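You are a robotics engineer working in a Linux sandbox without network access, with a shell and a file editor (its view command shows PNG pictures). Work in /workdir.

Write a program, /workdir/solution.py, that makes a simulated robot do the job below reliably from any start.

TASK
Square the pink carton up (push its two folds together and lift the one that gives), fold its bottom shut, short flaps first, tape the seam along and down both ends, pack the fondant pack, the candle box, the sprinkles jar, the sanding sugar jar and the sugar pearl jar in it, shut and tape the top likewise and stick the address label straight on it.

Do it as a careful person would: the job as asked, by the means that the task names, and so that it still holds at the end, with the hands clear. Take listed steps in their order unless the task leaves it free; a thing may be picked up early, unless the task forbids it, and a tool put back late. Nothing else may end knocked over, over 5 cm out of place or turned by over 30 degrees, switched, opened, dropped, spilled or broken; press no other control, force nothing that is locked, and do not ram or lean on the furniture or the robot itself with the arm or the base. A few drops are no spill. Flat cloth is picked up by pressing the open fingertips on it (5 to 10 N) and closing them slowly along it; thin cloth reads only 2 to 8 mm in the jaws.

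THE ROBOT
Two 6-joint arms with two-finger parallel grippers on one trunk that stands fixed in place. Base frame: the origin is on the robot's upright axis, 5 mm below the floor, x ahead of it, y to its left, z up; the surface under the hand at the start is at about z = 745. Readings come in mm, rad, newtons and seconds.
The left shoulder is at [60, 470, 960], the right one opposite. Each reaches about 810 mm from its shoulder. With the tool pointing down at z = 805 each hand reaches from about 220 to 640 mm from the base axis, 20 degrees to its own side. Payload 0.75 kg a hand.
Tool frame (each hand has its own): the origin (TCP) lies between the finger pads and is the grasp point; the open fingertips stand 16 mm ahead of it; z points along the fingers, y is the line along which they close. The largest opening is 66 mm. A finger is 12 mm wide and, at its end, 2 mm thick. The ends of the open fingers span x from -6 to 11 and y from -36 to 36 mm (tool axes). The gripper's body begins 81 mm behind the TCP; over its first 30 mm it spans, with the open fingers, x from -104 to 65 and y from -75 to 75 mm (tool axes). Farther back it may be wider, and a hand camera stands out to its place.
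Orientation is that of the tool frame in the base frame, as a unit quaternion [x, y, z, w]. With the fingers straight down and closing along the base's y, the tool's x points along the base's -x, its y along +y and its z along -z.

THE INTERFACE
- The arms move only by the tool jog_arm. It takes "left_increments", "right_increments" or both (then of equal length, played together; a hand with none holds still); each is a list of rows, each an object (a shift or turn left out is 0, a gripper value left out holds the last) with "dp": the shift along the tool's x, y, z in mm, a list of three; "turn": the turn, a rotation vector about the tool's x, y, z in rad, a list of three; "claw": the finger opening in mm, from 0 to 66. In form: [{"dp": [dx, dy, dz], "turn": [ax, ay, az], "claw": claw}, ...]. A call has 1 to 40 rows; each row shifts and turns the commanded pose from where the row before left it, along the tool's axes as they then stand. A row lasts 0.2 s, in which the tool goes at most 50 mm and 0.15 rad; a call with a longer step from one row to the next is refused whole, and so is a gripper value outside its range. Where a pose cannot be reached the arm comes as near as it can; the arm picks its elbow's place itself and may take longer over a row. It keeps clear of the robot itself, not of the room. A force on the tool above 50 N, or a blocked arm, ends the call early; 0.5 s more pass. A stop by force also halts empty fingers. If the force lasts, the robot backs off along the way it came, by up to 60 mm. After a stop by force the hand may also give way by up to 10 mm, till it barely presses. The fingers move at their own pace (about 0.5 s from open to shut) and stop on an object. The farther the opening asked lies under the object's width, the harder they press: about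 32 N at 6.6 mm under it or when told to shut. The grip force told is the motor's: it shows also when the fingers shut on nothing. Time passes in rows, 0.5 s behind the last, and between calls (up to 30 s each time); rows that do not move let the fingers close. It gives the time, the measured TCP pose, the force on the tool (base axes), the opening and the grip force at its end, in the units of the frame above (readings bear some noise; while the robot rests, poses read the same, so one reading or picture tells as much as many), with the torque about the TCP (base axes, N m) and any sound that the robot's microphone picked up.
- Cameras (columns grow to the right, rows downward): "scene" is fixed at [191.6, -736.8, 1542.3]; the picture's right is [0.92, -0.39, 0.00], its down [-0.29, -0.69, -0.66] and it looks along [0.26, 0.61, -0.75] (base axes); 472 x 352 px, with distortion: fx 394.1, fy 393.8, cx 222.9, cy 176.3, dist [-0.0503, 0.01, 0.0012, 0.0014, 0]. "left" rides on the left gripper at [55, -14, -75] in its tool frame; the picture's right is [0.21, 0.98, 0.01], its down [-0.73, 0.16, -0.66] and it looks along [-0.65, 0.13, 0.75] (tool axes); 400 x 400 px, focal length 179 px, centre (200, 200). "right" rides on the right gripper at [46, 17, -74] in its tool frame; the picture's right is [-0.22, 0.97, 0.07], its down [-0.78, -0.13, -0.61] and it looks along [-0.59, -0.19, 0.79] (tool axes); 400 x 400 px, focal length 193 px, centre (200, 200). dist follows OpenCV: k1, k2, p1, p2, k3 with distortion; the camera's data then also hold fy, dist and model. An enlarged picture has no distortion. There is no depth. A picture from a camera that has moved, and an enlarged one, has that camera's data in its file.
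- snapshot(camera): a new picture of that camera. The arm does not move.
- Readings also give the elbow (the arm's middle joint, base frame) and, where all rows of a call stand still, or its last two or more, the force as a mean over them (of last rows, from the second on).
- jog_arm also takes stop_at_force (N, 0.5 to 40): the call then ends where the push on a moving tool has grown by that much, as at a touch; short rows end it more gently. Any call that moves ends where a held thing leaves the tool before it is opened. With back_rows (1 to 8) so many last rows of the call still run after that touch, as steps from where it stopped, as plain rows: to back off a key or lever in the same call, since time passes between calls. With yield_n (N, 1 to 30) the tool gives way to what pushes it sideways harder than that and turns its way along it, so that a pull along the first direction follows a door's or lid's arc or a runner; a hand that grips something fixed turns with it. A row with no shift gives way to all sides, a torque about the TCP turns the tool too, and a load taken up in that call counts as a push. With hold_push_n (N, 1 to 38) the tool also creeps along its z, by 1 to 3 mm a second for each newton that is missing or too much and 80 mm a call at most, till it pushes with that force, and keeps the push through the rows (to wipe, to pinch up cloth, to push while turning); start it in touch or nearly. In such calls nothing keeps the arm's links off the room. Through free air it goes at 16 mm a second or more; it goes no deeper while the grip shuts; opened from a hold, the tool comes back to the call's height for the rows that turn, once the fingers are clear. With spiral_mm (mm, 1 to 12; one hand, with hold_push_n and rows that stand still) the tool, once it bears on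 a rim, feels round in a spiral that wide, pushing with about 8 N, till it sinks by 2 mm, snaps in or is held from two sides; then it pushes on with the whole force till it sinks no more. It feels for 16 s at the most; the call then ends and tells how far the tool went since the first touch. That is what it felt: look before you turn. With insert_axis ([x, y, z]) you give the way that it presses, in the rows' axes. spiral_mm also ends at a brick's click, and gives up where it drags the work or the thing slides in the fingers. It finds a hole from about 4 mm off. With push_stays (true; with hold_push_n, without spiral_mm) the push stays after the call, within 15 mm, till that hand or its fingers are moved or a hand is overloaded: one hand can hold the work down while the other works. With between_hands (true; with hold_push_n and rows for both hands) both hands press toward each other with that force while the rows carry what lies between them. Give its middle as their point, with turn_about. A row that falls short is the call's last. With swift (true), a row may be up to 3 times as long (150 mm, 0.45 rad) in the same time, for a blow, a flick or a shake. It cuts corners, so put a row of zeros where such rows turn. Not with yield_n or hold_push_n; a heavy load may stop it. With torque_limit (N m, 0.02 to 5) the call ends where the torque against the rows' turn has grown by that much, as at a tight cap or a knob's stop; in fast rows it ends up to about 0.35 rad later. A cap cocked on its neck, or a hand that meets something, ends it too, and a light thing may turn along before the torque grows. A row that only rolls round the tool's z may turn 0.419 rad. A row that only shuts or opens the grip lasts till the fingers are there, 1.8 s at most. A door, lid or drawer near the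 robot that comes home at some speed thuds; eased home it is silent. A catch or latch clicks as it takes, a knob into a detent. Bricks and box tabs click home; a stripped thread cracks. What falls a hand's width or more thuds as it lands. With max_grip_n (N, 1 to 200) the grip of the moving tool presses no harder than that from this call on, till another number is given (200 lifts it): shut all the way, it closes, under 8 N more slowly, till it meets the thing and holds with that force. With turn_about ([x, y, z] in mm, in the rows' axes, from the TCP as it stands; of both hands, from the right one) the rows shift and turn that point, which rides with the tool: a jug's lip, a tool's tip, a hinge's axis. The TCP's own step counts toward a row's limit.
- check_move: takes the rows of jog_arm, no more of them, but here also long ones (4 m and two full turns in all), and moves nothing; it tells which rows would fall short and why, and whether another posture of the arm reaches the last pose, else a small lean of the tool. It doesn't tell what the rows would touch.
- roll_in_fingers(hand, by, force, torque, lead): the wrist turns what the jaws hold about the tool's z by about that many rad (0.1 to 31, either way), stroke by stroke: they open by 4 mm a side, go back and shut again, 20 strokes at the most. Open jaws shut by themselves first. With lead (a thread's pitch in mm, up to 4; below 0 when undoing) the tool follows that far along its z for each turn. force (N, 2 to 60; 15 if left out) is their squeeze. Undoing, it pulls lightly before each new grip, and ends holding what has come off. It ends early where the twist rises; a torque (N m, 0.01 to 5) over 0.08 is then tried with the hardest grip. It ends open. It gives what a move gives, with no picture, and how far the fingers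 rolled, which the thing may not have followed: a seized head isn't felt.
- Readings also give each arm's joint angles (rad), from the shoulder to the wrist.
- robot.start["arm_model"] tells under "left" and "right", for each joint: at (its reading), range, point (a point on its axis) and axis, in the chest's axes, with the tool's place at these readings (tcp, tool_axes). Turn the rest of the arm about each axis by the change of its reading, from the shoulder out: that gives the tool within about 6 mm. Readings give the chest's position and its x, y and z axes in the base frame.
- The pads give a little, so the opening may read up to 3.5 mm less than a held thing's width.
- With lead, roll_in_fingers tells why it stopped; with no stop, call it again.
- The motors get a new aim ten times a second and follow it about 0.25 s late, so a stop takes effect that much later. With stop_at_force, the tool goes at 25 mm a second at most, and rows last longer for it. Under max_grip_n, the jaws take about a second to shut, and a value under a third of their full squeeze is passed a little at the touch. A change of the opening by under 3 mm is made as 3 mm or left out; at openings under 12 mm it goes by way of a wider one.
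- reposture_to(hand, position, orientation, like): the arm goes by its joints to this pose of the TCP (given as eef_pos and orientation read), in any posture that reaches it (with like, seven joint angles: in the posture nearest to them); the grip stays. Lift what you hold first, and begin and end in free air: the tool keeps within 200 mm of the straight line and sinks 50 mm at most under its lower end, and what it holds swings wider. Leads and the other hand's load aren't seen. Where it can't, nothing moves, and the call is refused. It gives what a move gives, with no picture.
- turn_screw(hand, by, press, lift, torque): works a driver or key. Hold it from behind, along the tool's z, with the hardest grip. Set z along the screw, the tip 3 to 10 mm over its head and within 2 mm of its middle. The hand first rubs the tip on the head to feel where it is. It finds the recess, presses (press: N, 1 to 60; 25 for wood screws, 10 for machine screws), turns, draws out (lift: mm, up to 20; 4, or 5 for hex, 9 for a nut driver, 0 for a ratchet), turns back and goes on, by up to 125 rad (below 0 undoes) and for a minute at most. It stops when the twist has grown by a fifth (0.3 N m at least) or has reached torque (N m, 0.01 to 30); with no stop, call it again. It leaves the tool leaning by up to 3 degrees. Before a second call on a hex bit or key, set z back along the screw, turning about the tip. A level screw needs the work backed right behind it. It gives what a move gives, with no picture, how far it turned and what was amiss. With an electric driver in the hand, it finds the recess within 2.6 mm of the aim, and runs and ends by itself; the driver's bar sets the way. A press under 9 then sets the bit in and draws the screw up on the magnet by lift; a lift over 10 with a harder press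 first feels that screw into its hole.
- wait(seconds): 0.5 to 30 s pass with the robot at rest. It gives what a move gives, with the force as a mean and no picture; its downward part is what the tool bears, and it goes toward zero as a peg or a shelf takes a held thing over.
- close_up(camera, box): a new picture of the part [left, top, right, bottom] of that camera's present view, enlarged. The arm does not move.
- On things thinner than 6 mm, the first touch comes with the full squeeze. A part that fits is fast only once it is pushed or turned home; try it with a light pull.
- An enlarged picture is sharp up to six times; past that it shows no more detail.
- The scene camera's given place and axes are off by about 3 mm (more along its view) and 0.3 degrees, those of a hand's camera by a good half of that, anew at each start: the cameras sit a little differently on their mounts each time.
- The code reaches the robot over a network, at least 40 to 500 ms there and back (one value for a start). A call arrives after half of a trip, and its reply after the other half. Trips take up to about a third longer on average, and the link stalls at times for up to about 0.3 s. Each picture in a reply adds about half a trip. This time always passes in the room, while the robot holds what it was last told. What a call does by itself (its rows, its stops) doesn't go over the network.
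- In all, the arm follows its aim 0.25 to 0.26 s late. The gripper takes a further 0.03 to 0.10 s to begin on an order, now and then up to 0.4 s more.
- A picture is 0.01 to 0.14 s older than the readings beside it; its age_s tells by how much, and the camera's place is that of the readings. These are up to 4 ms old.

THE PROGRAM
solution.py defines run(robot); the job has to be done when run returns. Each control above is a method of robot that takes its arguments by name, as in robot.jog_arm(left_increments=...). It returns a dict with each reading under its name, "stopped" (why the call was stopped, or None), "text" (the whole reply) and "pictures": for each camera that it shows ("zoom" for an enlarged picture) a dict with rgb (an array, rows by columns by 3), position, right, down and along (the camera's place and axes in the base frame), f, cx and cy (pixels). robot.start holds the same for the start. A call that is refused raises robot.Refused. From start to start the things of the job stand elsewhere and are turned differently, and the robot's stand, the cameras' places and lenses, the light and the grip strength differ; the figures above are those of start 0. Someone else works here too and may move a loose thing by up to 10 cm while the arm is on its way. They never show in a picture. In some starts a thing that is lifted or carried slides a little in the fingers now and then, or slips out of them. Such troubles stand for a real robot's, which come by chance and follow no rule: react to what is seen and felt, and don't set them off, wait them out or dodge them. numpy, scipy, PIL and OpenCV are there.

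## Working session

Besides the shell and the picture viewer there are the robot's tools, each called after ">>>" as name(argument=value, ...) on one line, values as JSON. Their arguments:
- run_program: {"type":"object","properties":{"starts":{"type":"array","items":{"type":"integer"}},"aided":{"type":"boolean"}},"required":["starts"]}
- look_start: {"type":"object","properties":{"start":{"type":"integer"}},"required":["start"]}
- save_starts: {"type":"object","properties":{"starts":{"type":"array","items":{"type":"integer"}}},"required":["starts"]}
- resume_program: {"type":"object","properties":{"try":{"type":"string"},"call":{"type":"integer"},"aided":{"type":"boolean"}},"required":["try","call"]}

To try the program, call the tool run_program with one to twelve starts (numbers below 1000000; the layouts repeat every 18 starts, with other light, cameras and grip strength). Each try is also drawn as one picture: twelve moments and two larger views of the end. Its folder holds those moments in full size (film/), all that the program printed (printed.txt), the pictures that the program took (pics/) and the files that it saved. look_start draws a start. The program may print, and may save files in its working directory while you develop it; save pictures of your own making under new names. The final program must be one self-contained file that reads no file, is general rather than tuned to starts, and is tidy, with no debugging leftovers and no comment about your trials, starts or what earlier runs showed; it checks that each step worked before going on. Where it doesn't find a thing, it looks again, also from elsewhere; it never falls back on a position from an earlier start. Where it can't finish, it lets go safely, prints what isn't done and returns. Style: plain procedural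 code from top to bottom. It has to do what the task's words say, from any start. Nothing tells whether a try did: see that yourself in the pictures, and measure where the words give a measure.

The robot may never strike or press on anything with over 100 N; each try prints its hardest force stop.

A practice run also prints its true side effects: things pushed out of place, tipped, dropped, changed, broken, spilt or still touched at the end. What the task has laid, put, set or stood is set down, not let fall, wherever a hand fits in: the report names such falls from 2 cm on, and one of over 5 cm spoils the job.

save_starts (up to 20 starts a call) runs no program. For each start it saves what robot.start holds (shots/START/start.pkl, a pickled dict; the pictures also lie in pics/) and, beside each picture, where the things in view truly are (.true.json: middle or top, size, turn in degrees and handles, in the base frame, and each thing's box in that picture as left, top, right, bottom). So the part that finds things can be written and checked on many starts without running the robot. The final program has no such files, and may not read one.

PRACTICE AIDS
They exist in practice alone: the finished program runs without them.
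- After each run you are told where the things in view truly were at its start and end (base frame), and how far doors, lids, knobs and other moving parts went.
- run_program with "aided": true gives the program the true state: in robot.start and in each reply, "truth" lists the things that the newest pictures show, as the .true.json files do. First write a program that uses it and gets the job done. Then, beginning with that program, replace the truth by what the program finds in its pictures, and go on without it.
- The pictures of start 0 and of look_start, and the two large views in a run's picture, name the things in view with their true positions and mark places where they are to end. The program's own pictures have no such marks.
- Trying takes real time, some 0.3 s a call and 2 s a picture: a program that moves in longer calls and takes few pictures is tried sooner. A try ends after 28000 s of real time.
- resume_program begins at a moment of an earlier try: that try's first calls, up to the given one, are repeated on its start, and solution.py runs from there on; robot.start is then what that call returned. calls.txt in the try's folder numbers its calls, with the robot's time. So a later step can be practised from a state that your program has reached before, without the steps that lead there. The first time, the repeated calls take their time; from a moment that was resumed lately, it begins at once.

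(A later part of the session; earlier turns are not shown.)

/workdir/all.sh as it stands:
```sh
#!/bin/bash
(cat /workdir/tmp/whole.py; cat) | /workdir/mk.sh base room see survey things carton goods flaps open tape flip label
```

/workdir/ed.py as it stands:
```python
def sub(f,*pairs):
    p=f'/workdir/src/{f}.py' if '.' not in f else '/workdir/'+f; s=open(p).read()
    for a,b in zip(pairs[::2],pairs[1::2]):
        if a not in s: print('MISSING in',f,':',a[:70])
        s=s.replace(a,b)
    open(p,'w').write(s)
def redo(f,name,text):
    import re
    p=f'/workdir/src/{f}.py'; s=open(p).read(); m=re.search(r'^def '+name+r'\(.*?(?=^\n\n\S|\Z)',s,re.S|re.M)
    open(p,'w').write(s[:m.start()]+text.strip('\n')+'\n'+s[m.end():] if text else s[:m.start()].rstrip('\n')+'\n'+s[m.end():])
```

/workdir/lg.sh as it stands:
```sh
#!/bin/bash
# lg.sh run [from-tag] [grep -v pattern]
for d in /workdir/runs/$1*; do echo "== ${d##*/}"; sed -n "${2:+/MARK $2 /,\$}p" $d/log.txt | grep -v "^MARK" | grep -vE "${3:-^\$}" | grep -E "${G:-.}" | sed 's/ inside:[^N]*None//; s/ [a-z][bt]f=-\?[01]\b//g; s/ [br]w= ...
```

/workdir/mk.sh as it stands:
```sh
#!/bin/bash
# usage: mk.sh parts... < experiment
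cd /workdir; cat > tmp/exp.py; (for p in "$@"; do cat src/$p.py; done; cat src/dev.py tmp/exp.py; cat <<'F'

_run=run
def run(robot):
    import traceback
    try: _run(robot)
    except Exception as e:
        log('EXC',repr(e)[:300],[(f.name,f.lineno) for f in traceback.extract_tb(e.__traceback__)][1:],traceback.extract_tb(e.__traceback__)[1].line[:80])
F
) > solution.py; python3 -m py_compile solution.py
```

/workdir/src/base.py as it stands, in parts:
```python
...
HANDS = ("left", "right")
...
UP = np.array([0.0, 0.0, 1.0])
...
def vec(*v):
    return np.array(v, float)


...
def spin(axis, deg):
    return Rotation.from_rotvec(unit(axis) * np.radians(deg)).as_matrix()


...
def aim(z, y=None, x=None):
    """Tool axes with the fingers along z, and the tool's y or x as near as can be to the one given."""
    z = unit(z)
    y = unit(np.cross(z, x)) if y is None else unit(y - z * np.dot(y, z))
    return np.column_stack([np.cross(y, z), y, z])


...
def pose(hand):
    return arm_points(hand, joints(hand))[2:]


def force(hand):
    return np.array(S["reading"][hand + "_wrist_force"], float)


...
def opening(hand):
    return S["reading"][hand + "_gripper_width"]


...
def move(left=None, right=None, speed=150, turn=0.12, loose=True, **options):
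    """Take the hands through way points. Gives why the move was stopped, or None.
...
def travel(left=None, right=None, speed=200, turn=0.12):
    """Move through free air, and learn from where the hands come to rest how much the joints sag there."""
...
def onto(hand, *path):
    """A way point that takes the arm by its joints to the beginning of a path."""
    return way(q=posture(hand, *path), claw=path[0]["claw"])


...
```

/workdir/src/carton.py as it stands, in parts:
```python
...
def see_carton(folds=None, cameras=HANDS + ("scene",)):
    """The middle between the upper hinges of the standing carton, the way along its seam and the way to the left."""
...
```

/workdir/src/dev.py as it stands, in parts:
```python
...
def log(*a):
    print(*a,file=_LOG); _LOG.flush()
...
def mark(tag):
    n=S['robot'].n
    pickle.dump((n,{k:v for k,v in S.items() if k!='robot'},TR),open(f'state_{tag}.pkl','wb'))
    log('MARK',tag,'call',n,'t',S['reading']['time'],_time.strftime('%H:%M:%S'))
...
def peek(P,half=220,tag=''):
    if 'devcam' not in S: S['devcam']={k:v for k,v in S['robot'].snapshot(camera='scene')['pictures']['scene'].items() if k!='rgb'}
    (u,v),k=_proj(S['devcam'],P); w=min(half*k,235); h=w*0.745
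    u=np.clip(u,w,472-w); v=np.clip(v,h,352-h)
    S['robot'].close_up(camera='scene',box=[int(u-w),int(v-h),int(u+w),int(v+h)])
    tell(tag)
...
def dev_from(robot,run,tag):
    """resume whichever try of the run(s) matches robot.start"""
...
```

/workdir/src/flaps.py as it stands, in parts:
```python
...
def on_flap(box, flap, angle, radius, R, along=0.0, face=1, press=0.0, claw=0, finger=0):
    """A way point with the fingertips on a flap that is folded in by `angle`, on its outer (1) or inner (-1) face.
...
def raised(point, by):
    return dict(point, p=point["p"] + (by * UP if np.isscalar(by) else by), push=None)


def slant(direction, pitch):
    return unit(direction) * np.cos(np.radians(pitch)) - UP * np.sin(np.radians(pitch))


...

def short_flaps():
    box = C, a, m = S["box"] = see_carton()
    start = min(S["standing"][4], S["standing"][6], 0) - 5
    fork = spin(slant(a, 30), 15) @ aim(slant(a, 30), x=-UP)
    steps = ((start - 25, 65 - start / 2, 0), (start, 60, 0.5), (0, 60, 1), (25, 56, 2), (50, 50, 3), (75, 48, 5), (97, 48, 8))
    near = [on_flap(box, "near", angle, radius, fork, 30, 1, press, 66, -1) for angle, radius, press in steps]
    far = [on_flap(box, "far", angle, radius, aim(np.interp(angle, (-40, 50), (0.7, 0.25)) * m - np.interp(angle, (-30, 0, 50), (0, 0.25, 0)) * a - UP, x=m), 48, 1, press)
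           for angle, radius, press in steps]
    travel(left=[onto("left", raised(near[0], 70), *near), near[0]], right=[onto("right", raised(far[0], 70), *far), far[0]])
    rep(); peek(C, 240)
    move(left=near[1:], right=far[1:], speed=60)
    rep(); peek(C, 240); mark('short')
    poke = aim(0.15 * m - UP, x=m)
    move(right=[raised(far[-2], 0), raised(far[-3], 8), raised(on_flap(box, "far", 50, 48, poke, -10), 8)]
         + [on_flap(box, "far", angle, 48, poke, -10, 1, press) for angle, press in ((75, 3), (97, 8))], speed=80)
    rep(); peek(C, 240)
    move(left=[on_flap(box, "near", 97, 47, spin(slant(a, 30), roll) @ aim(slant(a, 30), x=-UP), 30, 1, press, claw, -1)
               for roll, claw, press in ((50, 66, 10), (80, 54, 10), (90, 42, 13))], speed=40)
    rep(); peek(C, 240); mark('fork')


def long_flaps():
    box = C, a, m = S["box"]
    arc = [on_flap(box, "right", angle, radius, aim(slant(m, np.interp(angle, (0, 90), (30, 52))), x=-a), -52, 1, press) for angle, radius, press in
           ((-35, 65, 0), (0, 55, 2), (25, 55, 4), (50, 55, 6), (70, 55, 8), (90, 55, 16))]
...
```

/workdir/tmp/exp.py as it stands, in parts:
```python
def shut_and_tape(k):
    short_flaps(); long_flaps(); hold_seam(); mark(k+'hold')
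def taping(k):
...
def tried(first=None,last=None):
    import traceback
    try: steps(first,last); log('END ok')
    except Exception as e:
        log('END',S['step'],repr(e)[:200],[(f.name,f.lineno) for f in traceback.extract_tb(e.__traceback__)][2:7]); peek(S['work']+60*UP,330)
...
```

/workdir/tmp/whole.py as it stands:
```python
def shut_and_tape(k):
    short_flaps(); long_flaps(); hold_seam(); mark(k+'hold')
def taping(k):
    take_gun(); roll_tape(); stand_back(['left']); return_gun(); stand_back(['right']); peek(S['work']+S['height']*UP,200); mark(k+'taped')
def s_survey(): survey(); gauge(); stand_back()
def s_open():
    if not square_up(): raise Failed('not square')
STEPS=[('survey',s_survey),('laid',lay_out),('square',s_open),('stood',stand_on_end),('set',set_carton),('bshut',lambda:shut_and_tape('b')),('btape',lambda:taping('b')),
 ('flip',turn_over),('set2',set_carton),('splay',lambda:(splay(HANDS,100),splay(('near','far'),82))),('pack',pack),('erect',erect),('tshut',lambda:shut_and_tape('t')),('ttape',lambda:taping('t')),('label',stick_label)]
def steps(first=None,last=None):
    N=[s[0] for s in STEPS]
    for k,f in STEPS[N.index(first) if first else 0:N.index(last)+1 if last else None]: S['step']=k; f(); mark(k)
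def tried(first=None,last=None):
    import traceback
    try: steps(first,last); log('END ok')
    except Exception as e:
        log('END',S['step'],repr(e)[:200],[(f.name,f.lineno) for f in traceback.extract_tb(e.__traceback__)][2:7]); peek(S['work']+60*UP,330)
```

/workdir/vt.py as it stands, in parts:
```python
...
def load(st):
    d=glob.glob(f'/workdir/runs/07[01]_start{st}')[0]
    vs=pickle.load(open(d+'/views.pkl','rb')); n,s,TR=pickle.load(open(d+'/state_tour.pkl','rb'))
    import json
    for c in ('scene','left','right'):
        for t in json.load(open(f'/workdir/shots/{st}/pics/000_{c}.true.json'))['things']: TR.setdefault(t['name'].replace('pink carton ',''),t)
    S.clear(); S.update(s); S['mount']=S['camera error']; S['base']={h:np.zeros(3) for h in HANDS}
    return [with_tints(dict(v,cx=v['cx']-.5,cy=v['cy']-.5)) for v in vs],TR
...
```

```bash
cd /workdir && cat src/survey.py src/things.py; cat dryall.sh tmp/both.sh tmp/pre.py; cat dry.py 2>/dev/null || cat tmp/dry.py
```

```text
# ---------------------------------------------------------------- the first look round

TABLE = 745.0           # roughly, till it is measured
MIDDLE = (440, -220)
WORK_Y, WORK_YAW = -165, -15        # where the carton stands while it is shut and packed
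# For each hand: the TCP's x, y and height, the spot on the table that it looks at, and its roll.
TOUR = ((((350, 130, 290), (400, 110), 0), ((300, -250, 270), MIDDLE, 0)),
        (((450, 200, 250), (540, 120), 90), ((280, -100, 170), MIDDLE, 30)),
        (((300, 270, 250), (370, 220), -60), ((300, -350, 170), MIDDLE, -30)),
        (((400, 50, 250), (520, 20), -30), ((250, -300, 270), MIDDLE, -150)),
        (((500, 100, 270), MIDDLE, -120), ((500, -450, 170), MIDDLE, -60)),
        (((450, 100, 270), MIDDLE, -30), ((450, -500, 280), (520, -500), -60)),
        (((500, 100, 270), MIDDLE, 60), ((400, -420, 250), (520, -520), 30)),
        (((250, -150, 270), MIDDLE, -120), ((380, -620, 260), (480, -600), 60)),
        (((250, 100, 270), MIDDLE, 150), ((250, -450, 270), MIDDLE, 120)),
        (((250, 0, 170), MIDDLE, 30), ((250, -500, 270), MIDDLE, 180)),
        (((250, 100, 270), MIDDLE, -90), ((300, -450, 270), MIDDLE, -150)))


def look_round():
    S["mount"] = {camera: np.zeros(6) for camera in HANDS + ("scene",)}
    views = [as_view(camera, picture) for camera, picture in S["robot"].start["pictures"].items()]
    for stop in TOUR:
        travel(**{hand: onto(hand, looking(vec(*p) + TABLE * UP, vec(*spot, TABLE), roll))
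                  for hand, (p, spot, roll) in zip(HANDS, stop)})
        views += [snap(hand) for hand in HANDS]
    return views + [snap("scene")]


def plan_grid(height, step=4.0):
    """Points on a level plane over the part of the table that the hands reach."""
    x, y = np.meshgrid(np.arange(120, 820, step), np.arange(-850, 520, step), indexing="ij")
    return np.dstack([x, y, np.full_like(x, height)])


def flat_faces(x, y, yaw, table):
    """The flat carton as it is seen from above, its middle at x, y."""
    a, b = heading(yaw), heading(yaw + 90)
    parts = [(-186, -35, -47, 47, 5, 10.5), (-35, 186, -50, 50, 10.5, 10)]
    for s in (1, -1):
        parts += [(-183, -35, 47 * s, 125.5 * s, 5, 10), (-35, 183, 50 * s, 127 * s, 11, 11.5)]
    return np.array([[vec(x, y, table + h) + s * a + t * b for s, t, h in ((s0, t0, h0), (s1, t0, h1), (s1, t1, h1), (s0, t1, h0))]
                     for s0, s1, t0, t1, h0, h1 in parts])


def spot_flat_carton(view):
    """The middle and the turn of the pink oblong on the table, give or take a half turn."""
    grid = plan_grid(TABLE + 8)
    pixels = project(view, grid)
    tint = sample(view["tint"], pixels)
    tint = tint[(np.abs(tint[..., 0] - 0.35) < 0.2) & (sample(view["light"], pixels) > 100)]
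    S["pink"] = {"scene": np.median(tint[np.argsort(tint @ (0.5, 1))[-2500:]], 0)}
    score, best = np.nan_to_num(sample(pink(view), pixels) - 0.5), []
    x, y = np.meshgrid(*[4.0 * np.arange(-57, 58)] * 2, indexing="ij")
    for yaw in range(-180, 0, 3):
        a = heading(yaw)
        oblong = (np.abs(x * a[0] + y * a[1]) < 185) & (np.abs(y * a[0] - x * a[1]) < 125)
        total = cv2.filter2D(score, -1, oblong.astype(np.float32) / oblong.sum(), borderType=cv2.BORDER_CONSTANT)
        best.append((total.max(), *grid.reshape(-1, 3)[total.argmax(), :2], yaw))
    return max(best)


def calibrate(views):
    """Find the flat carton, the table's height, and how far the joints and the cameras are off their readings."""
    score, x, y, yaw = spot_flat_carton(views[-1])
    inner = vec(x, y, TABLE) + 0.5 * (rims(flat_faces(x, y, yaw, TABLE)).reshape(1, -1, 3) - (x, y, TABLE))
    for hand in HANDS:
        S["pink"][hand] = np.nanmedian(np.hstack([sample(np.where(view["light"][..., None] > 100, view["tint"], np.nan), project(view, inner))
                                                  for view in views if view["camera"] == hand])[0], 0)
    maps = [pink(view) for view in views]

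    def scene(numbers):
        S["offset"], S["base"] = dict(zip(HANDS, numbers[4:16].reshape(2, 6))), dict(zip(HANDS, numbers[16:22].reshape(2, 3)))
        S["mount"] = dict(zip(HANDS + ("scene",), numbers[22:].reshape(3, 6)))
        faces = flat_faces(*numbers[:4])
        return [(placed(view), faces) for view in views]

    spread = np.r_[15, 15, 4, 10, np.tile(np.radians([1.2, 1, 1, 3, 3, 4]), 2), np.tile([8, 2.5, 3], 2),
                   np.repeat([1.8, 0.003, 1.8, 0.003, 3, 0.005], 3)]
    numbers = fit(scene, np.r_[x, y, yaw, TABLE, np.zeros(36)], spread, maps, (30, 20, 12, 8, 5))[0]
    slit = np.array([[s * heading(numbers[2]) + t * heading(numbers[2] + 90) for s in np.arange(-48, -21)] for t in (-110, -90, -70, 70, 90, 110)])
    depth = []
    for s in (1, -1):
        lines = np.vstack([sample(np.where(blackish(view), np.nan, view["light"]), project(view, vec(*numbers[:2], numbers[3] + 10) + s * slit)) for view, _ in scene(numbers)])
        depth.append(np.nanmean(np.median(lines, 1) - lines.min(1)))
    yaw += 180 * (depth[1] > depth[0])
    numbers, doubt, agree = fit(scene, np.r_[x, y, yaw, TABLE, np.zeros(36)], spread, maps, (30, 20, 12, 8, 5, 4, 3, 2))
    S["table"] = numbers[3]
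    S["dbg"] = score, depth, doubt, agree
    return [view for view, _ in scene(numbers)], numbers[:3]


# ---------------------------------------------------------------- finding the things on the table

# The colour, shape, usual size and spread of the size of each thing.
KINDS = {"leaflet": ("white", "sheet", (40, 420, 2), (0.01, 0.01, 0.01)),
         "label": ("white", "sheet", (114, 76, 74.5), (0.01, 0.01, 1)), "gun": ("blue", "gun", (128, 20, 43.5), (0.01, 0.01, 0.01)),
         "fondant pack": ("green", "box", (76, 45, 32), (5, 4, 3)), "candle box": ("yellow", "box", (79, 42, 25), (5, 4, 3)),
         "red jar": ("red", "jar", (45, 45, 69), (3, 0.01, 6)), "blue jar": ("blue", "jar", (45, 45, 69), (3, 0.01, 6)),
         "white jar": ("white", "jar", (45, 45, 69), (3, 0.01, 6))}


def coloured(view, colour):
    """Where a picture shows a colour. The carton's pink tells the camera's colour cast."""
    cast = S["pink"][view["camera"]] - (0.32, 0.06)
    red, blue = np.moveaxis(view["tint"] - cast, -1, 0)
    wood = S["wood"][view["camera"]] - cast
    mask = {"red": (red > 0.62) & (blue > -0.3), "blue": blue - red > 0.4, "green": (red < -0.1) & (blue < -0.1),
            "yellow": (np.abs(red - 0.1) < 0.18) & (blue < min(wood[1] - 0.22, -0.6)),
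            "white": (np.hypot(red, blue) < 0.12) & (view["light"] > 0.8 * S["bright"][view["camera"]])}[colour]
    mask = (mask & (view["light"] > 55)).astype(np.uint8)
    for patch in cv2.findContours(cv2.morphologyEx(mask, cv2.MORPH_CLOSE, np.ones((5, 5))), cv2.RETR_LIST, cv2.CHAIN_APPROX_SIMPLE)[0]:
        if colour in ("green", "yellow"):
            cv2.fillConvexPoly(mask, cv2.convexHull(patch), 1)
    if colour == "white":
        mask = cv2.morphologyEx(mask, cv2.MORPH_CLOSE, np.ones((5, 5)))
    return mask.astype(np.float32)


def prisms(shape, length, width, height):
    """The parts of a thing that bear its colour: each one's outline from above, its foot and its top."""
    square, circle = vec((1, 1), (-1, 1), (-1, -1), (1, -1)) / 2, 0.51 * np.array([heading(deg)[:2] for deg in range(0, 360, 30)])
    return {"sheet": [(square * (length, width), height - 0.2, height)], "box": [(square * (length, width), 0, height)],
            "jar": [(circle * length, height - 14, height)],
            "gun": [(square * (length, width) + (4, 0), 14.5, height), (circle * 75 + (132, 27), 54, 55)]}[shape]


def thing_faces(shape, x, y, yaw, *size):
    faces = []
    for ring, foot, top in prisms(shape, *size):
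        low, high = np.insert(ring, 2, foot, 1), np.insert(ring, 2, top, 1)
        faces += [(low[i - 1], low[i], high[i], high[i - 1]) for i in range(len(ring))]
        faces += [(high[i], high[i + 1], high[-i - 2], high[-i - 1]) for i in range(len(ring) // 2 - 1)]
    return np.array(faces) @ spin(UP, yaw).T + (x, y, S["table"])


def note(name, numbers):
    """Keep a thing's place, turn and size, and the room that it takes."""
    numbers[2] = numbers[2] if name == "gun" else wrap(numbers[2], 180)
    numbers[4] = numbers[3] if "jar" in name else numbers[4]
    S["seen"][name] = numbers
    foot, axes, (length, width, height) = vec(*numbers[:2], S["table"]), spin(UP, numbers[2]), numbers[3:]
    middle, size = {"leaflet": ((50, 0, 130), (10, 420, 297)), "label": ((14, 0, 37.5), (142, 120, 75)),
                    "gun": ((132, 27, 29), (112, 112, 58))}.get(name, ((0, 0, height / 2), (length + 1.5, width + 1.5, height)))
    S["things"][name] = block(foot + axes @ middle, axes @ spin(vec(0, 1, 0), 26 * (name == "leaflet")), size, "jar" in name or name == "gun")
    if name == "gun":
        S["things"]["handle"] = block(foot + 29 * UP, axes, (122, 22, 30))
        S["things"]["roller"] = block(foot + axes @ (195, -25, 29), axes, (105, 45, 58))


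def seek(name, views, within=140):
    """Look for a thing in the views, so far from where it was last seen. Tells whether it was found."""
    colour, shape, size, spread = KINDS[name]
    last = S["seen"].get(name)
    if last is not None:
        size, spread = last[3:], (0.01, 0.01, 0.01)
    grid, maps = plan_grid(S["table"] + size[2] - 3), [coloured(view, colour) for view in views]
    plans = np.array([sample(np.where(blackish(view) & (shown == 0) & (name != "label"), np.nan, shown), project(view, grid))
                      for view, shown in zip(views, maps)])
    plan = np.float32(np.nansum(plans, 0) / (np.isfinite(plans).sum(0) + 0.2))
    allowed = S["top"] & (last is None or np.linalg.norm(grid[..., :2] - last[:2], axis=2) < within)
    if colour == "white" and name != "leaflet":
        allowed &= gaps(grid, [S["things"]["leaflet"]]) > 25
    places = []
    for yaw in range(-90, {"jar": -89, "gun": 270}.get(shape, 90), 10):
        body = np.zeros((101, 101), np.uint8)
        for ring, _, _ in prisms(shape, *size):
            cv2.fillConvexPoly(body, np.int32(400 + 2 * ring @ spin(UP, yaw)[1::-1, :2].T), 1, shift=3)
        border = swollen(body, 4) & ~swollen(body, 1)
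        score = allowed * cv2.filter2D(plan, -1, np.float32(body / body.sum() - border / border.sum()), borderType=cv2.BORDER_CONSTANT)
        places.append((score.max(), *grid.reshape(-1, 3)[score.argmax(), :2], yaw))
    score, *place = max(places)

    def scene(numbers):
        faces = thing_faces(shape, *numbers)
        return [(view, faces) for view in views]

    numbers, doubt, agree = fit(scene, np.r_[place, size], np.r_[8, 8, 0.01 if shape == "jar" else 8, spread], maps, (6, 4, 3, 2))
    S["dbg"] = score, doubt, agree
    seen_log(name, numbers, score, doubt, agree)
    if score < 0.12 or doubt[:2].max() > 4 + 9 * (name == "leaflet"):
        return False
    note(name, numbers)
    return True


def look_for(name, hand):
    """Find a thing anew from where the hand is, or else from elsewhere."""
    views = [snap(hand), snap("scene")]
    if not seek(name, views):
        for x, y in ((300, 330), (420, 200), (300, 100)):
            place = vec(x, SIDE[hand] * y - 150 * (hand == "right"), S["table"])
            travel(**{hand: [aloft(hand, *aimed(hand), 250), onto(hand, looking(place + 330 * UP, place + (100, 0, 0), 0))]})
            views.append(snap(hand))
        if not seek(name, views[2:] + [snap("scene")], 2000):
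            raise Failed(f"the {name} is not to be seen")


def find_table(views):
    """Note the table's tint, and which points of the plan lie on the table."""
    grid, plans = plan_grid(S["table"]), []
    S["wood"], S["bright"] = {}, {}
    for camera in S["pink"]:
        own = [view for view in views if view["camera"] == camera]
        seen = np.vstack([sample(np.dstack([view["tint"], view["light"], pink(view)]), project(view, grid[45:110:2, 60:270:2])) for view in own])
        S["wood"][camera], S["bright"][camera] = np.median(seen[seen[..., 3] < 0.3][:, :2], 0), np.median(seen[seen[..., 3] > 0.7][:, 2])
        plans += [sample(pink(view) + likeness(view, S["wood"][camera], (0.07, 0.12)), project(view, grid)) for view in own]
    bare = np.nansum(plans, 0) / (np.isfinite(plans).sum(0) + 0.5) > 0.45
    count, labels, stats, _ = cv2.connectedComponentsWithStats(swollen(~swollen(~bare, 3), 3).astype(np.uint8))
    top = np.zeros(bare.shape, np.uint8)
    cv2.fillConvexPoly(top, cv2.convexHull(cv2.findNonZero(np.uint8(labels == 1 + stats[1:, 4].argmax()))), 1)
    S["top"] = top > 0
    S["edge"] = grid[S["top"] & (np.abs(grid[..., 1] - WORK_Y) < 30)][:, 0].min()


def on_table(points):
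    """How far the points lie inside the table's edge."""
    inside = 4 * cv2.distanceTransform(np.uint8(S["top"]), cv2.DIST_L2, 5)
    return np.nan_to_num(sample(inside, (points[None, :, 1::-1] - plan_grid(0)[0, 0, 1::-1]) / 4)[0])


def survey():
    views, S["flat"] = calibrate(look_round())
    for hand in HANDS:
        S["aim"][hand] = S["aim"][hand] + S["offset"][hand]
        S["command"][hand] = S["command"][hand][0] + S["base"][hand], S["command"][hand][1]
    find_table(views)
    S.update({"seen": {}, "things": {}, "carton blocks": [], "work": vec(max(415, S["edge"] + 147), WORK_Y, S["table"])})
    for name in KINDS:
        if not seek(name, views):
            raise Failed(f"the {name} is not to be seen")
sh /workdir/tmp/both.sh /workdir/dry.py | python3 -c "
import sys
H={}
for l in sys.stdin:
    if l.startswith('HIT'): k,v=l[4:].split('|'); H.setdefault(k,[]).append(v.split())
    else: print(l.rstrip()[:220])
for k,v in H.items(): print(k,' '.join(a+':'+b for a,b in v) if len(v)<7 else f'{len(v)}x worst {min(int(b) for a,b in v)}')
"
export OMP_NUM_THREADS=1; python3 -W ignore $1 0 1 2 3 4 5 6 7 8 > /workdir/tmp/o1 2>&1 & python3 -W ignore $1 9 10 11 12 13 14 15 16 17 > /workdir/tmp/o2 2>&1; wait; cat /workdir/tmp/o1 /workdir/tmp/o2
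exec(open('/workdir/vt.py').read())
for st in map(int,sys.argv[1:]):
    vs,TR=load(st); look_round=lambda:vs; survey(); S.pop('edges'); pickle.dump(dict(S),open(f'/workdir/tmp/sv{st}.pkl','wb'))
"""dry.py layouts : play all steps on an ideal robot with stubbed vision, watching clearances"""
import sys,os,pickle,shutil,traceback,warnings
d=f'/tmp/dry{os.getpid()}'; os.makedirs(d); os.chdir(d)
exec(open('/workdir/solution.py').read())
V=os.environ.get('V')
log=(lambda *a:print('   ',*a) if a[0] in('slide','shift','label','swing') else 0) if V else (lambda *a:0)
rep=peek=mark=tell=gauge=look_for=lambda *a,**k:0
class Fake:
    n=0
    def wait(s,**k): return S['reading']
def match_carton(shape,first,spread,cameras=0): return np.array(first,float),1
_slide=slide
def slide(path): _slide(path); S['flat']=path[-1]
_sb=stand_back
def stand_back(hands=HANDS):
    if sys._getframe(1).f_code.co_name=='set_carton': S['standing'][:3]=*S['work'][:2],WORK_YAW
    _sb(hands)
def survey(): pass
def hand_blocks(p,R,w): return [block(p+R@c,R,s) for c,s in (((0,0,-96),(50,150,30)),((0,0,-150),(70,70,100)),((-85,0,-118),(52,42,44)),((52,0,-85),(26,60,30)),((0,0,-60),(44,w+40,40)),((0,0,-15),(20,w+14,55)))]
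def play(plan,options):
    st=[f.name for f in traceback.extract_stack()]; where=S['step']+':'+next(n for n in st[::-1] if n not in('play','move','travel','let_go','stand_back'))+('/back' if 'stand_back' in st else '')
    fr=sys._getframe(); name=None
    while fr:
        if fr.f_code.co_name in('pick','put'): name=fr.f_locals['name']
        fr=fr.f_back
    r=S['reading']=dict(S['reading']); passed={h:[S['command'][h]]+[ordered(h,*s[:2]) for s,_ in rows] for h,rows in plan.items()}
    for i in range(len(next(iter(plan.values())))):
        r['time']+=.2
        for h,rows in plan.items():
            q=rows[i][0][0]-S['offset'][h]; p,R=arm_points(h,q)[2:]
            r[h+'_eef_pos']=p-S['base'][h]; r[h+'_orientation']=Rotation.from_matrix(R).as_quat(); r[h+'_joint angles']=np.insert(q,2,0); Q[h]=arm_points(h,rows[i][0][0])
            if rows[i][1] is not None: r[h+'_gripper_width']=rows[i][1] or (S['things'][name]['size'][1] if name else 20*('gun' in where))
            if abs(q[4])<.12: hit(where,h[0]+' q5',-1)
        P={h:hand_points(*Q[h][2:],opening(h)) for h in HANDS}
        for h in plan:
            pts=np.vstack([P[h],np.linspace(Q[h][0],Q[h][1],6)-35*UP])
            if h=='right' and opening(h)==20 and 'tape' in where: pts=np.vstack([pts,Q[h][2]+(ROLLER+GUN@GUN_AXES.T)@Q[h][3].T])
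            for k,b in S['things'].items():
                if k==name or (k in('gun','handle','roller') and 'tape' in where) or (k=='label' and 'take_label' in where): continue
                hit(where,h[0]+' '+k,gaps(pts,[b]).min()-3)
            hit(where,h[0]+' table',P[h][42:,2].min()-S['table']-3)
            hit(where,h[0]+' platform',gaps(P[h],[block((0,0,783),np.eye(3),(356,1200,100))]).min()-10)
            if 'standing' in S and ('stand_back' in st or 'travel' in st):
                x,y,w=S['standing'][:3]; hit(where,h[0]+' carton',gaps(pts,carton_blocks((vec(x,y,S['table']+S['height']),heading(w),heading(w+90)),{} if 'shut' in where else dict(zip(FLAPS,S['standing'][4:])))).min()+4)
        hit(where,'hands',gaps(P['left'],hand_blocks(*Q['right'][2:],opening('right'))).min()-5)
    r['time']+=1
    return None,passed
GUN=np.array([vec(132,27,z)+54*heading(t) for t in range(0,360,20) for z in(-28,28)]+[vec(-60,0,0),vec(232,-33.5,0)])-(232,-33.5,0)
def hit(w,k,g):
    if g<0 and V and V in w+k: print(w,k,round(g),*[(Q[h][2]-S['work']).round() for h in HANDS])
    if g<0 and not(w=='pack:put' and 'carton' in k): H.setdefault(w,{})[k]=min(H.get(w,{}).get(k,0),round(g))
for st in map(int,sys.argv[1:]):
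    S.clear(); S.update(pickle.load(open(f'/workdir/tmp/sv{st}.pkl','rb')),robot=Fake()); H={}; Q={h:arm_points(h,joints(h)) for h in HANDS}
    if 'work_place' in globals(): S['work']=work_place()
    try: steps(None,os.environ.get('L'))
    except Exception as e: print(st,'EXC',repr(e)[:90],[(f.name,f.lineno) for f in traceback.extract_tb(e.__traceback__)][2:6])
    for w in H:
        for k,g in H[w].items(): print('HIT',w,k,'|',st,g)
shutil.rmtree(d)
```

```bash
cd /workdir && python3 - <<'E'
import pickle,numpy as np
np.set_printoptions(precision=0,suppress=True)
for s in range(18):
    S=pickle.load(open(f'tmp/sv{s}.pkl','rb')); print(s,S['flat'],S['work'],'leaf',S['seen']['leaflet'][:3],'gun',S['seen']['gun'][:3],'lab',S['seen']['label'][:3])
E
G="press|slide|carton|stop" ./lg.sh 075_start3 | head -30; cat vt.py
```

```text
0 [ 471. -252. -100.] [ 415. -165.  748.] leaf [ 740. -269.   -1.] gun [ 428. -687.   46.] lab [575.  85.  -2.]
1 [ 432. -258.  -87.] [ 415. -165.  735.] leaf [ 662. -172.   -2.] gun [ 466. -515.  -55.] lab [451. 172.  24.]
2 [ 348. -210.  -95.] [ 415. -165.  741.] leaf [ 703. -155.  -11.] gun [ 396. -470.  -41.] lab [574. 159. -17.]
3 [ 424. -239.  -60.] [ 415. -165.  737.] leaf [ 696. -187.    4.] gun [ 451. -684.   57.] lab [537. 110.  19.]
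4 [ 430. -255.  -79.] [ 415. -165.  745.] leaf [ 693. -181.    3.] gun [ 415. -577.   34.] lab [526.  91. -15.]
5 [ 469. -317. -129.] [ 415. -165.  739.] leaf [ 719. -347.   -1.] gun [ 369. -601.  -18.] lab [573. -48. -11.]
6 [ 424. -150.  -91.] [ 415. -165.  739.] leaf [704. -74.   8.] gun [ 514. -491.   30.] lab [575. 207.  11.]
7 [ 411. -249.  -92.] [ 415. -165.  744.] leaf [ 696. -252.   -2.] gun [ 320. -563.   -5.] lab [537. 119.  -2.]
8 [ 518. -351.  -98.] [ 415. -165.  740.] leaf [ 719. -357.    4.] gun [ 413. -625.  -40.] lab [574. -16. -25.]
9 [ 427. -137.  -88.] [ 431. -165.  740.] leaf [ 769. -156.   -5.] gun [ 455. -450.  -15.] lab [622. 201. -10.]
10 [ 347. -274.  -78.] [ 415. -165.  744.] leaf [ 583. -191.    9.] gun [ 356. -723.   59.] lab [444. 153.  -5.]
11 [ 410. -297.  -74.] [ 415. -165.  736.] leaf [ 699. -269.   -6.] gun [ 374. -610.  -23.] lab [546.  84. -20.]
12 [ 488. -198.   12.] [ 415. -165.  742.] leaf [ 740. -175.    3.] gun [ 507. -526.  -22.] lab [580.  35.  -3.]
13 [ 531. -301.  -85.] [ 427. -165.  737.] leaf [ 766. -254.    8.] gun [ 498. -608.   10.] lab [542.  48.   8.]
14 [ 486. -164.  -79.] [ 415. -165.  733.] leaf [ 763. -196.   10.] gun [ 434. -560.   11.] lab [531. 176.   7.]
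15 [ 460. -297. -107.] [ 419. -165.  733.] leaf [ 745. -324.   -2.] gun [ 392. -672.   25.] lab [595.  51.  -4.]
16 [ 402. -270.  -95.] [ 415. -165.  746.] leaf [ 761. -237.   -1.] gun [ 442. -567.  -53.] lab [547. 161.  -6.]
17 [ 398. -234.  -69.] [ 415. -165.  734.] leaf [ 796. -418.    1.] gun [ 374. -529.  -27.] lab [540. 169.  -9.]
== 075_start3
slide 31.0 17.0 [[424.0, -239.0, -60.0], [415.0, -299.0, -69.0], [405.0, -260.0, -79.0]]
slide 31.0 17.0 [[424.0, -239.0, -60.0], [415.0, -299.0, -69.0], [405.0, -260.0, -79.0]]
[68] carton [424 -239 -60] err [-0.5 -0.1 0.1] 2 in 0.97 out 0.00 [77 61 65]
[70] press | r p[429 -253 765] e[-2 -1 2] F[-1 -1 32] w65.7
[75] carton [417 -274 -71] err [-0.2 0.1 0 ] 2 in 0.97 out 0.00 [77 62 68]
slide 51.0 16.0 [[417.0, -274.0, -71.0], [411.0, -317.0, -75.0], [405.0, -260.0, -79.0]]
[78] carton [417 -274 -71] err [-0.2 0.1 0 ] 2 in 0.97 out 0.00 [77 62 68]
[80] press | r p[420 -288 765] e[-2 0 2] F[-5 -2 33] w65.6
 [81] stopped in row 14 (right hand): the force on the tool passed its limit at 50 N (the readings are from after the stop); the commanded pose is now the measured one
[85] carton [415 -301 -75] err [-0.4 0.1 0.1] 2 in 0.97 out 0.00 [73 64 66]
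slide 54.0 17.0 [[415.0, -301.0, -75.0], [410.0, -280.0, -77.0], [405.0, -260.0, -79.0]]
[88] carton [415 -301 -75] err [-0.5 0.1 0.1] 2 in 0.97 out 0.00 [74 65 66]
[90] press | r p[419 -312 765] e[0 3 2] F[-1 1 33] w66.0
 [91] stopped in row 9 (right hand): the force on the tool passed its limit at 50 N (the readings are from after the stop); the commanded pose is now the measured one
[95] carton [416 -299 -75] err [-0.3 0.5 -0 ] 2 in 0.97 out 0.00 [73 65 67]
slide 54.0 17.0 [[416.0, -299.0, -75.0], [411.0, -280.0, -77.0], [405.0, -260.0, -79.0]]
[98] carton [416 -299 -75] err [-0.3 0.5 -0 ] 2 in 0.97 out 0.00 [76 66 67]
[100] press | r p[419 -310 765] e[-1 3 2] F[-3 -1 29] w66.0
[106] carton [415 -277 -75] err [-0.1 0.3 0.2] 2 in 0.96 out 0.00 [75 65 70]
slide 54.0 17.0 [[415.0, -277.0, -75.0], [410.0, -269.0, -77.0], [405.0, -260.0, -79.0]]
[109] carton [415 -277 -75] err [-0 0.3 0.2] 2 in 0.97 out 0.00 [75 65 70]
[111] press | r p[416 -289 765] e[-3 2 1] F[-3 0 38] w65.9
[116] carton [414 -271 -75] err [-0.2 0.3 0.2] 2 in 0.97 out 0.00 [79 65 68]
slide 53.0 17.0 [[414.0, -271.0, -75.0], [410.0, -266.0, -77.0], [405.0, -260.0, -79.0]]
[119] carton [414 -271 -75] err [-0.1 0.4 0.2] 2 in 0.97 out 0.00 [77 63 68]
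[121] press | r p[415 -289 765] e[-3 -4 2] F[-15 -8 34] w65.5
[127] carton [413 -267 -75] err [-0.1 0.2 0.2] 2 in 0.97 out 0.00 [80 64 69]
slide 52.0 17.0 [[413.0, -267.0, -75.0], [409.0, -263.0, -77.0], [405.0, -260.0, -79.0]]
[130] carton [413 -267 -75] err [-0.1 0.2 0.1] 2 in 0.97 out 0.00 [79 65 69]
# offline vision tests
import pickle,glob,sys,time
for _p in ('base','room','see','survey','things','carton'): exec(open(f'/workdir/src/{_p}.py').read())
np.set_printoptions(precision=1,suppress=True,linewidth=200)
def load(st):
    d=glob.glob(f'/workdir/runs/07[01]_start{st}')[0]
    vs=pickle.load(open(d+'/views.pkl','rb')); n,s,TR=pickle.load(open(d+'/state_tour.pkl','rb'))
    import json
    for c in ('scene','left','right'):
        for t in json.load(open(f'/workdir/shots/{st}/pics/000_{c}.true.json'))['things']: TR.setdefault(t['name'].replace('pink carton ',''),t)
    S.clear(); S.update(s); S['mount']=S['camera error']; S['base']={h:np.zeros(3) for h in HANDS}
    return [with_tints(dict(v,cx=v['cx']-.5,cy=v['cy']-.5)) for v in vs],TR
def flat_truth(TR):
    A=[];B=[]
    for k,t in TR.items():
        w=k.split(); mid={'front':0,'back':150,'left':-35,'right':185}
        if w[-1]=='wall': A.append(mid[w[0]]); B.append(complex(*t['centre'][:2]))
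        if w[-1]=='flap': A.append(mid[w[0]]+1j*(1 if w[1]=='top' else -1)*(47 if w[0] in HANDS else 50.5)); B.append(complex(*t['pivot'][:2]))
    A=np.array(A);B=np.array(B); r=np.sum((B-B.mean())*np.conj(A-A.mean())); r/=abs(r); c=B.mean()-r*A.mean()
    T=np.median([t['foot_top_z'][0] for k,t in TR.items() if k.split()[-1] in('jar','box','pack','feeder')])
    return vec(c.real,c.imag,T),np.degrees(np.angle(r))
def out(ims,cols=4,scale=1):
    h=max(i.shape[0] for i in ims); w=max(i.shape[1] for i in ims); rows=(len(ims)+cols-1)//cols
    M=np.zeros((rows*h,cols*w,3),np.uint8)
    for k,i in enumerate(ims): M[k//cols*h:k//cols*h+i.shape[0],k%cols*w:k%cols*w+i.shape[1]]=np.nan_to_num(i if i.ndim==3 else i[...,None]).clip(0,255)
    cv2.imwrite('/workdir/tmp/a.png',cv2.resize(M,None,fx=scale,fy=scale,interpolation=cv2.INTER_AREA if scale<1 else cv2.INTER_CUBIC)[:,:,::-1])
def prep(vs):
    for v in vs:
        smooth = cv2.GaussianBlur(v["rgb"].astype(np.float32), (0, 0), 0.8); level = np.log(smooth + 8)
        v["tint"], v["light"] = level[..., ::2] - level[..., 1:2], smooth.max(2)
    return vs
def drawn(v,faces,edge=None,k=3,crop=None):
    im=cv2.resize(v['rgb'],None,fx=k,fy=k,interpolation=cv2.INTER_CUBIC); P=lambda p:((p+.5)*k-.5).round().astype(np.int32)
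    for ring in project(v,faces): cv2.polylines(im,[P(ring)],True,(0,255,0),1)
    if edge is not None:
        for p in P(edge[1]): cv2.circle(im,tuple(map(int,p)),2,(0,0,255),-1)
    if crop:
        c=P(project(v,faces.reshape(-1,3).mean(0))); im=cv2.getRectSubPix(im,(crop,crop),(float(np.clip(c[0],crop/2,im.shape[1]-crop/2)),float(np.clip(c[1],crop/2,im.shape[0]-crop/2))))
    return im

def cal(st):
    vs,TR=load(st); f=f'/workdir/tmp/cal{st}.pkl'
    import os
    if not os.path.exists(f): n=calibrate(vs)[1]; pickle.dump((dict(S),n),open(f,'wb'))
    s,n=pickle.load(open(f,'rb')); S.update(s); C,yaw=flat_truth(TR); M=C+75*heading(yaw); Q=spin(UP,n[2]-yaw)
    for t in TR.values():
        if 'centre' in t: t['centre']=vec(*n[:2],S['table'])+Q@(t['centre']-M)
        if 'handles' in t: t['handles']=[vec(*n[:2],S['table'])+Q@(t['handles'][0]-M)]
        if 'yaw' in t: t['yaw']+=wrap(n[2]-yaw)
    S['flat']=n
    return [placed(v) for v in vs],TR
def rectv(v,O,u,w,ur,wr,s=1.,grid=20,im=None):
    U,V=np.meshgrid(np.arange(ur[0],ur[1],s),np.arange(wr[1],wr[0],-s))
    im=np.nan_to_num(sample(v['rgb'] if im is None else im,project(v,O+U[...,None]*u+V[...,None]*w))).astype(np.uint8)
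    if grid:
        im[(np.abs(wrap(U,grid))<s/2+1e-6)&(np.abs(wrap(V,4*s))<s/2+1e-6)]=(0,255,0); im[(np.abs(wrap(V,grid))<s/2+1e-6)&(np.abs(wrap(U,4*s))<s/2+1e-6)]=(0,255,0)
        for x in range(int(ur[0])//grid*grid+grid,int(ur[1]),grid): cv2.putText(im,str(x),(int((x-ur[0])/s)-8,10),0,0.35,(255,255,255))
        for x in range(int(wr[0])//grid*grid+grid,int(wr[1]),grid): cv2.putText(im,str(x),(0,int((wr[1]-x)/s)+3),0,0.35,(255,255,255))
    return im
def seen_log(*a): pass
def carton_log(*a): print(*a)
```

```bash
cd /workdir && ./lg.sh 076 | head -40; tail -25 solution.py
```

```text
== 076_start6
[94] carton [420 -165 -17 89 -2 -1 4 2] err [0.4 0.3 -1.6] 87 in 0.72 out 0.02 [72 40 89]
[94] TRUE lw=87 carton:[402 -239 865] y-15 t90
[98] TRUE lbf=2 rbf=2 lw=87 carton:[402 -239 865] y-16 t90
(0, 60, 1) [-112 34 56] [115 48 59]
[101] TRUE lbf=8 rbf=11 lw=87 carton:[402 -240 865] y-16 t90
(12, 58, 1.5) [-105 30 53] [105 46 52]
[104] TRUE bbf=-4 lbf=6 rbf=18 lw=69 carton:[383 -257 865] y-4 t90
(25, 56, 2) [-80 67 46] [114 45 49]
[107] TRUE bbf=-7 lbf=8 rbf=21 lw=66 carton:[381 -261 865] y-2 t90
(37, 53, 2.5) [-72 68 40] [112 49 48]
[110] TRUE bbf=-10 fbf=-2 lbf=11 rbf=26 lw=65 carton:[380 -264 865] y0 t90
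(50, 50, 3) [-65 67 37] [109 49 44]
[113] TRUE bbf=-16 fbf=-4 lbf=13 rbf=35 lw=64 carton:[379 -268 865] y2 t90
(75, 48, 5) [-54 65 30] [109 46 31]

    for k,f in STEPS[N.index(first) if first else 0:N.index(last)+1 if last else None]: S['step']=k; f(); mark(k)
def tried(first=None,last=None):
    import traceback
    try: steps(first,last); log('END ok')
    except Exception as e:
        log('END',S['step'],repr(e)[:200],[(f.name,f.lineno) for f in traceback.extract_tb(e.__traceback__)][2:7]); peek(S['work']+60*UP,330)
def run(robot):
    dev_from(robot,'075_start6','set')
    box = C, a, m = S["box"] = see_carton(); start=-7
    fork = spin(slant(a, 30), 15) @ aim(slant(a, 30), x=-UP)
    steps = ((start - 25, 65 - start / 2, 0), (start, 60, 0.5), (0, 60, 1), (12,58,1.5),(25, 56, 2),(37,53,2.5), (50, 50, 3), (75, 48, 5))
    near = [on_flap(box, "near", angle, radius, fork, 30, 1, press, 66, -1) for angle, radius, press in steps]
    far = [on_flap(box, "far", angle, radius, aim(np.interp(angle, (-40, 50), (0.7, 0.25)) * m -np.interp(angle, (-30,0, 50), (0,.25,0))*a- UP, x=m), 48, 1, press) for angle, radius, press in steps]
    travel(left=[onto("left", raised(near[0], 70), *near), near[0]], right=[onto("right", raised(far[0], 70), *far), far[0]])
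    for i in range(2,len(steps)):
        move(left=near[i-(i==2):i+1], right=far[i-(i==2):i+1], speed=60); S['robot'].snapshot(camera='left'); peek(C,240)
        c,aa,mm=frame(); c=c+S['gauge']
        log(steps[i],*[(np.array([aa,mm,UP])@(pose(h)[0]+pose(h)[1]@vec(0,-34*(h=='left'),16)-c)).round() for h in HANDS])

_run=run
def run(robot):
    import traceback
    try: _run(robot)
    except Exception as e:
        log('EXC',repr(e)[:300],[(f.name,f.lineno) for f in traceback.extract_tb(e.__traceback__)][1:],traceback.extract_tb(e.__traceback__)[1].line[:80])
```

```bash
cd /workdir && python3 - <<'E'
from ed import *
redo('flaps','short_flaps','''
def short_flaps():
    box = C, a, m = S["box"] = see_carton()
    start, flattest = min(S["standing"][4], S["standing"][6], 0) - 5, 10 if S["height"] > 150 else 30

    def near(angle, radius, press, roll=15, claw=66):
        line = slant(a, np.clip(angle + 8, flattest, 30))
        return on_flap(box, "near", angle, radius, spin(line, roll) @ aim(line, x=-UP), 30, 1, press, claw, -1)

    def far(angle, radius, press, along=32):
        R = aim(np.interp(angle, (-40, 50), (0.7, 0.2)) * m - UP, x=m)
        return on_flap(box, "far", angle, radius, R, along, 1, press, 50, 1)

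    steps = ((start - 25, 65 - start / 2, 0), (start, 60, 0.5), (0, 60, 1), (25, 56, 2), (50, 50, 3), (75, 48, 5), (102, 48, 8))
    arcs = {"left": [near(*step) for step in steps], "right": [far(*step) for step in steps]}
    travel(**{hand: [onto(hand, raised(arc[0], 70), *arc), arc[0]] for hand, arc in arcs.items()})
    for i, j in ((1, 4), (4, 5), (5, 7)):
        move(**{hand: arc[i:j] for hand, arc in arcs.items()}, speed=60)
        tips(); peek(C, 240)
    move(right=[far(75, 48, 0), raised(far(50, 48, 0), 8), raised(far(50, 48, 0, -10), 8), far(75, 48, 3, -10), far(103, 48, 9, -10)], speed=80)
    tips(); peek(C, 240)
    move(left=[near(100, 47, 10, 50), near(100, 47, 10, 80, 54), near(100, 47, 13, 90, 42)], speed=40)
    tips(); peek(C, 240); mark('fork')
''')
sub('dev','def shut_and_tape','''def tips():
    C,a,m=S['box']; log('   tips',*[f"{h[0]}{(np.array([a,m,UP])@(pose(h)[0]+pose(h)[1]@vec(0,(opening(h)/2+1)*(-1 if h=='left' else 1),16)-C)).round()} F{(np.array([a,m,UP])@force(h)).round()}" for h in HANDS])
def shut_and_tape''')
E
./all.sh <<'E'
def run(robot):
    dev_from(robot,'075_start','set'); tried('bshut','bshut')
E
python3 -c "
import numpy as np
exec(open('src/base.py').read())
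print(aim(-UP,x=vec(0,1,0)))"
```

```text
MISSING in dev : def shut_and_tape
[[ 0.  1. -0.]
 [ 1.  0. -0.]
 [ 0.  0. -1.]]
```

>>> resume_program(try="075_start6", call=91, aided=true)

```text
start 6: the program ran to its end; ended at 175 s after 6 calls; force stops 0; side effects: order carton left bottom is still touched; order carton right bottom is still touched; picture: runs/077_start6/film.png
truly, at the start (base frame, mm): pink carton middle [432.0, -75.0, 740.0], turned -91.0 degrees; fondant pack middle [306.0, 216.0, 754.0], turned 5.0 degrees; pink carton inside top [387.0, -74.0, 817.0], turned -91.0 degrees; candle box middle [445.0, 245.0, 751.0], turned 86.0 degrees; sprinkles jar middle [333.0, 128.0, 772.0], turned -109.0 degrees; sanding sugar jar middle [458.0, 92.0, 772.0], turned 113.0 degrees; sugar pearl jar middle [368.0, 320.0, 772.0], turned 46.0 degrees; address label middle [582.0, 206.0, 813.0], turned -80.0 degrees; pink carton left bottom flap middle [348.0, -38.0, 747.0], turned to 0.0 degrees (shut 90.0, open 0.0); pink carton front bottom flap middle [343.0, -73.0, 740.0], turned to 0.0 degrees (shut 90.0, open 0.0); pink carton back bottom flap middle [339.0, -223.0, 749.0], turned to 0.0 degrees (shut 90.0, open 0.0); pink carton left wall middle [433.0, -40.0, 747.0], turned to 2.0 degrees (shut 90.0, open 0.0); pink carton back wall middle [428.0, -225.0, 749.0], turned to 178.0 degrees (shut 90.0, open 0.0); pink carton left top flap middle [518.0, -42.0, 747.0], turned to 0.0 degrees (shut 90.0, open 0.0); pink carton front top flap middle [521.0, -78.0, 740.0], turned to 0.0 degrees (shut 90.0, open 0.0); label feeder middle [608.0, 210.0, 776.0], turned -80.0 degrees
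truly, at the end (base frame, mm): pink carton middle [400.0, -244.0, 865.0], turned -14.0 degrees; fondant pack middle [306.0, 216.0, 754.0], turned 5.0 degrees; candle box middle [445.0, 245.0, 751.0], turned 86.0 degrees; sprinkles jar middle [333.0, 128.0, 772.0], turned -109.0 degrees; sanding sugar jar middle [458.0, 92.0, 772.0], turned 113.0 degrees; sugar pearl jar middle [368.0, 320.0, 772.0], turned 46.0 degrees; address label middle [582.0, 206.0, 813.0], turned -80.0 degrees; pink carton right bottom flap middle [523.0, -196.0, 949.0], turned to 13.1 degrees (shut 90.0, open 0.0); pink carton left bottom flap middle [328.0, -147.0, 947.0], turned to 20.9 degrees (shut 90.0, open 0.0); pink carton back bottom flap middle [446.0, -98.0, 954.0], turned to 0.5 degrees (shut 90.0, open 0.0); pink carton right wall middle [531.0, -199.0, 865.0], turned to 86.6 degrees (shut 90.0, open 0.0); pink carton front bottom flap middle [400.0, -244.0, 954.0], turned to 0.1 degrees (shut 90.0, open 0.0); pink carton left wall middle [315.0, -143.0, 865.0], turned to 86.6 degrees (shut 90.0, open 0.0); pink carton back wall middle [446.0, -98.0, 865.0], turned to 93.4 degrees (shut 90.0, open 0.0); pink carton left top flap middle [315.0, -143.0, 780.0], turned to -0.1 degrees (shut 90.0, open 0.0); pink carton back top flap middle [446.0, -98.0, 776.0], turned to 0.1 degrees (shut 90.0, open 0.0)
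truly, parts that move: pink carton left bottom flap turns from 90 (shut) to 0 (open) degrees: 0 at the start, -0.1 to 20.9 on the way, 20.9 at the end; pink carton front bottom flap turns from 90 (shut) to 0 (open) degrees: 0 at the start, 0 to 0.1 on the way, 0.1 at the end; pink carton back bottom flap turns from 90 (shut) to 0 (open) degrees: 0 at the start, 0 to 0.5 on the way, 0.5 at the end; pink carton left wall turns from 90 (shut) to 0 (open) degrees: 2 at the start, 2 to 87.4 on the way, 86.6 at the end; pink carton back wall turns from 90 (shut) to 0 (open) degrees: 178 at the start, 92.6 to 178 on the way, 93.4 at the end; pink carton left top flap turns from 90 (shut) to 0 (open) degrees: 0 at the start, -0.1 to 0 on the way, -0.1 at the end; pink carton front top flap turns from 90 (shut) to 0 (open) degrees: 0 at the start, 0 to 1.2 on the way, 1.2 at the end; pink carton right bottom flap turns from 90 (shut) to 0 (open) degrees: 0 at the start, 0 to 13.1 on the way, 13.1 at the end
```

```bash
cd /workdir && ./lg.sh 077
```

```text
== 077_start6
[94] carton [420 -165 -17 89 -2 -1 4 2] err [0.5 0.3 -1.5] 87 in 0.73 out 0.02 [72 44 90]
[94] TRUE lw=87 carton:[402 -239 865] y-15 t90
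END bshut NameError("name 'tips' is not defined") [('<lambda>', 1619), ('shut_and_tape', 1613), ('short_flaps', 1139)]
[97] TRUE lbf=21 rbf=13 lw=87 carton:[400 -244 865] y-14 t90
```

```bash
cd /workdir && cat >> src/dev.py <<'E'
def tips():
    C,a,m=S['box']; log('   tips',*[f"{h[0]}{(np.array([a,m,UP])@(pose(h)[0]+pose(h)[1]@vec(0,(opening(h)/2+1)*(-1 if h=='left' else 1),16)-C)).round()} F{(np.array([a,m,UP])@force(h)).round()}" for h in HANDS])
E
./all.sh <<'E'
def run(robot):
    dev_from(robot,'075_start','set'); tried('bshut','bshut')
E
python3 -m pyflakes solution.py 2>&1 | head -5
```

```text
python3.13: No module named pyflakes
```

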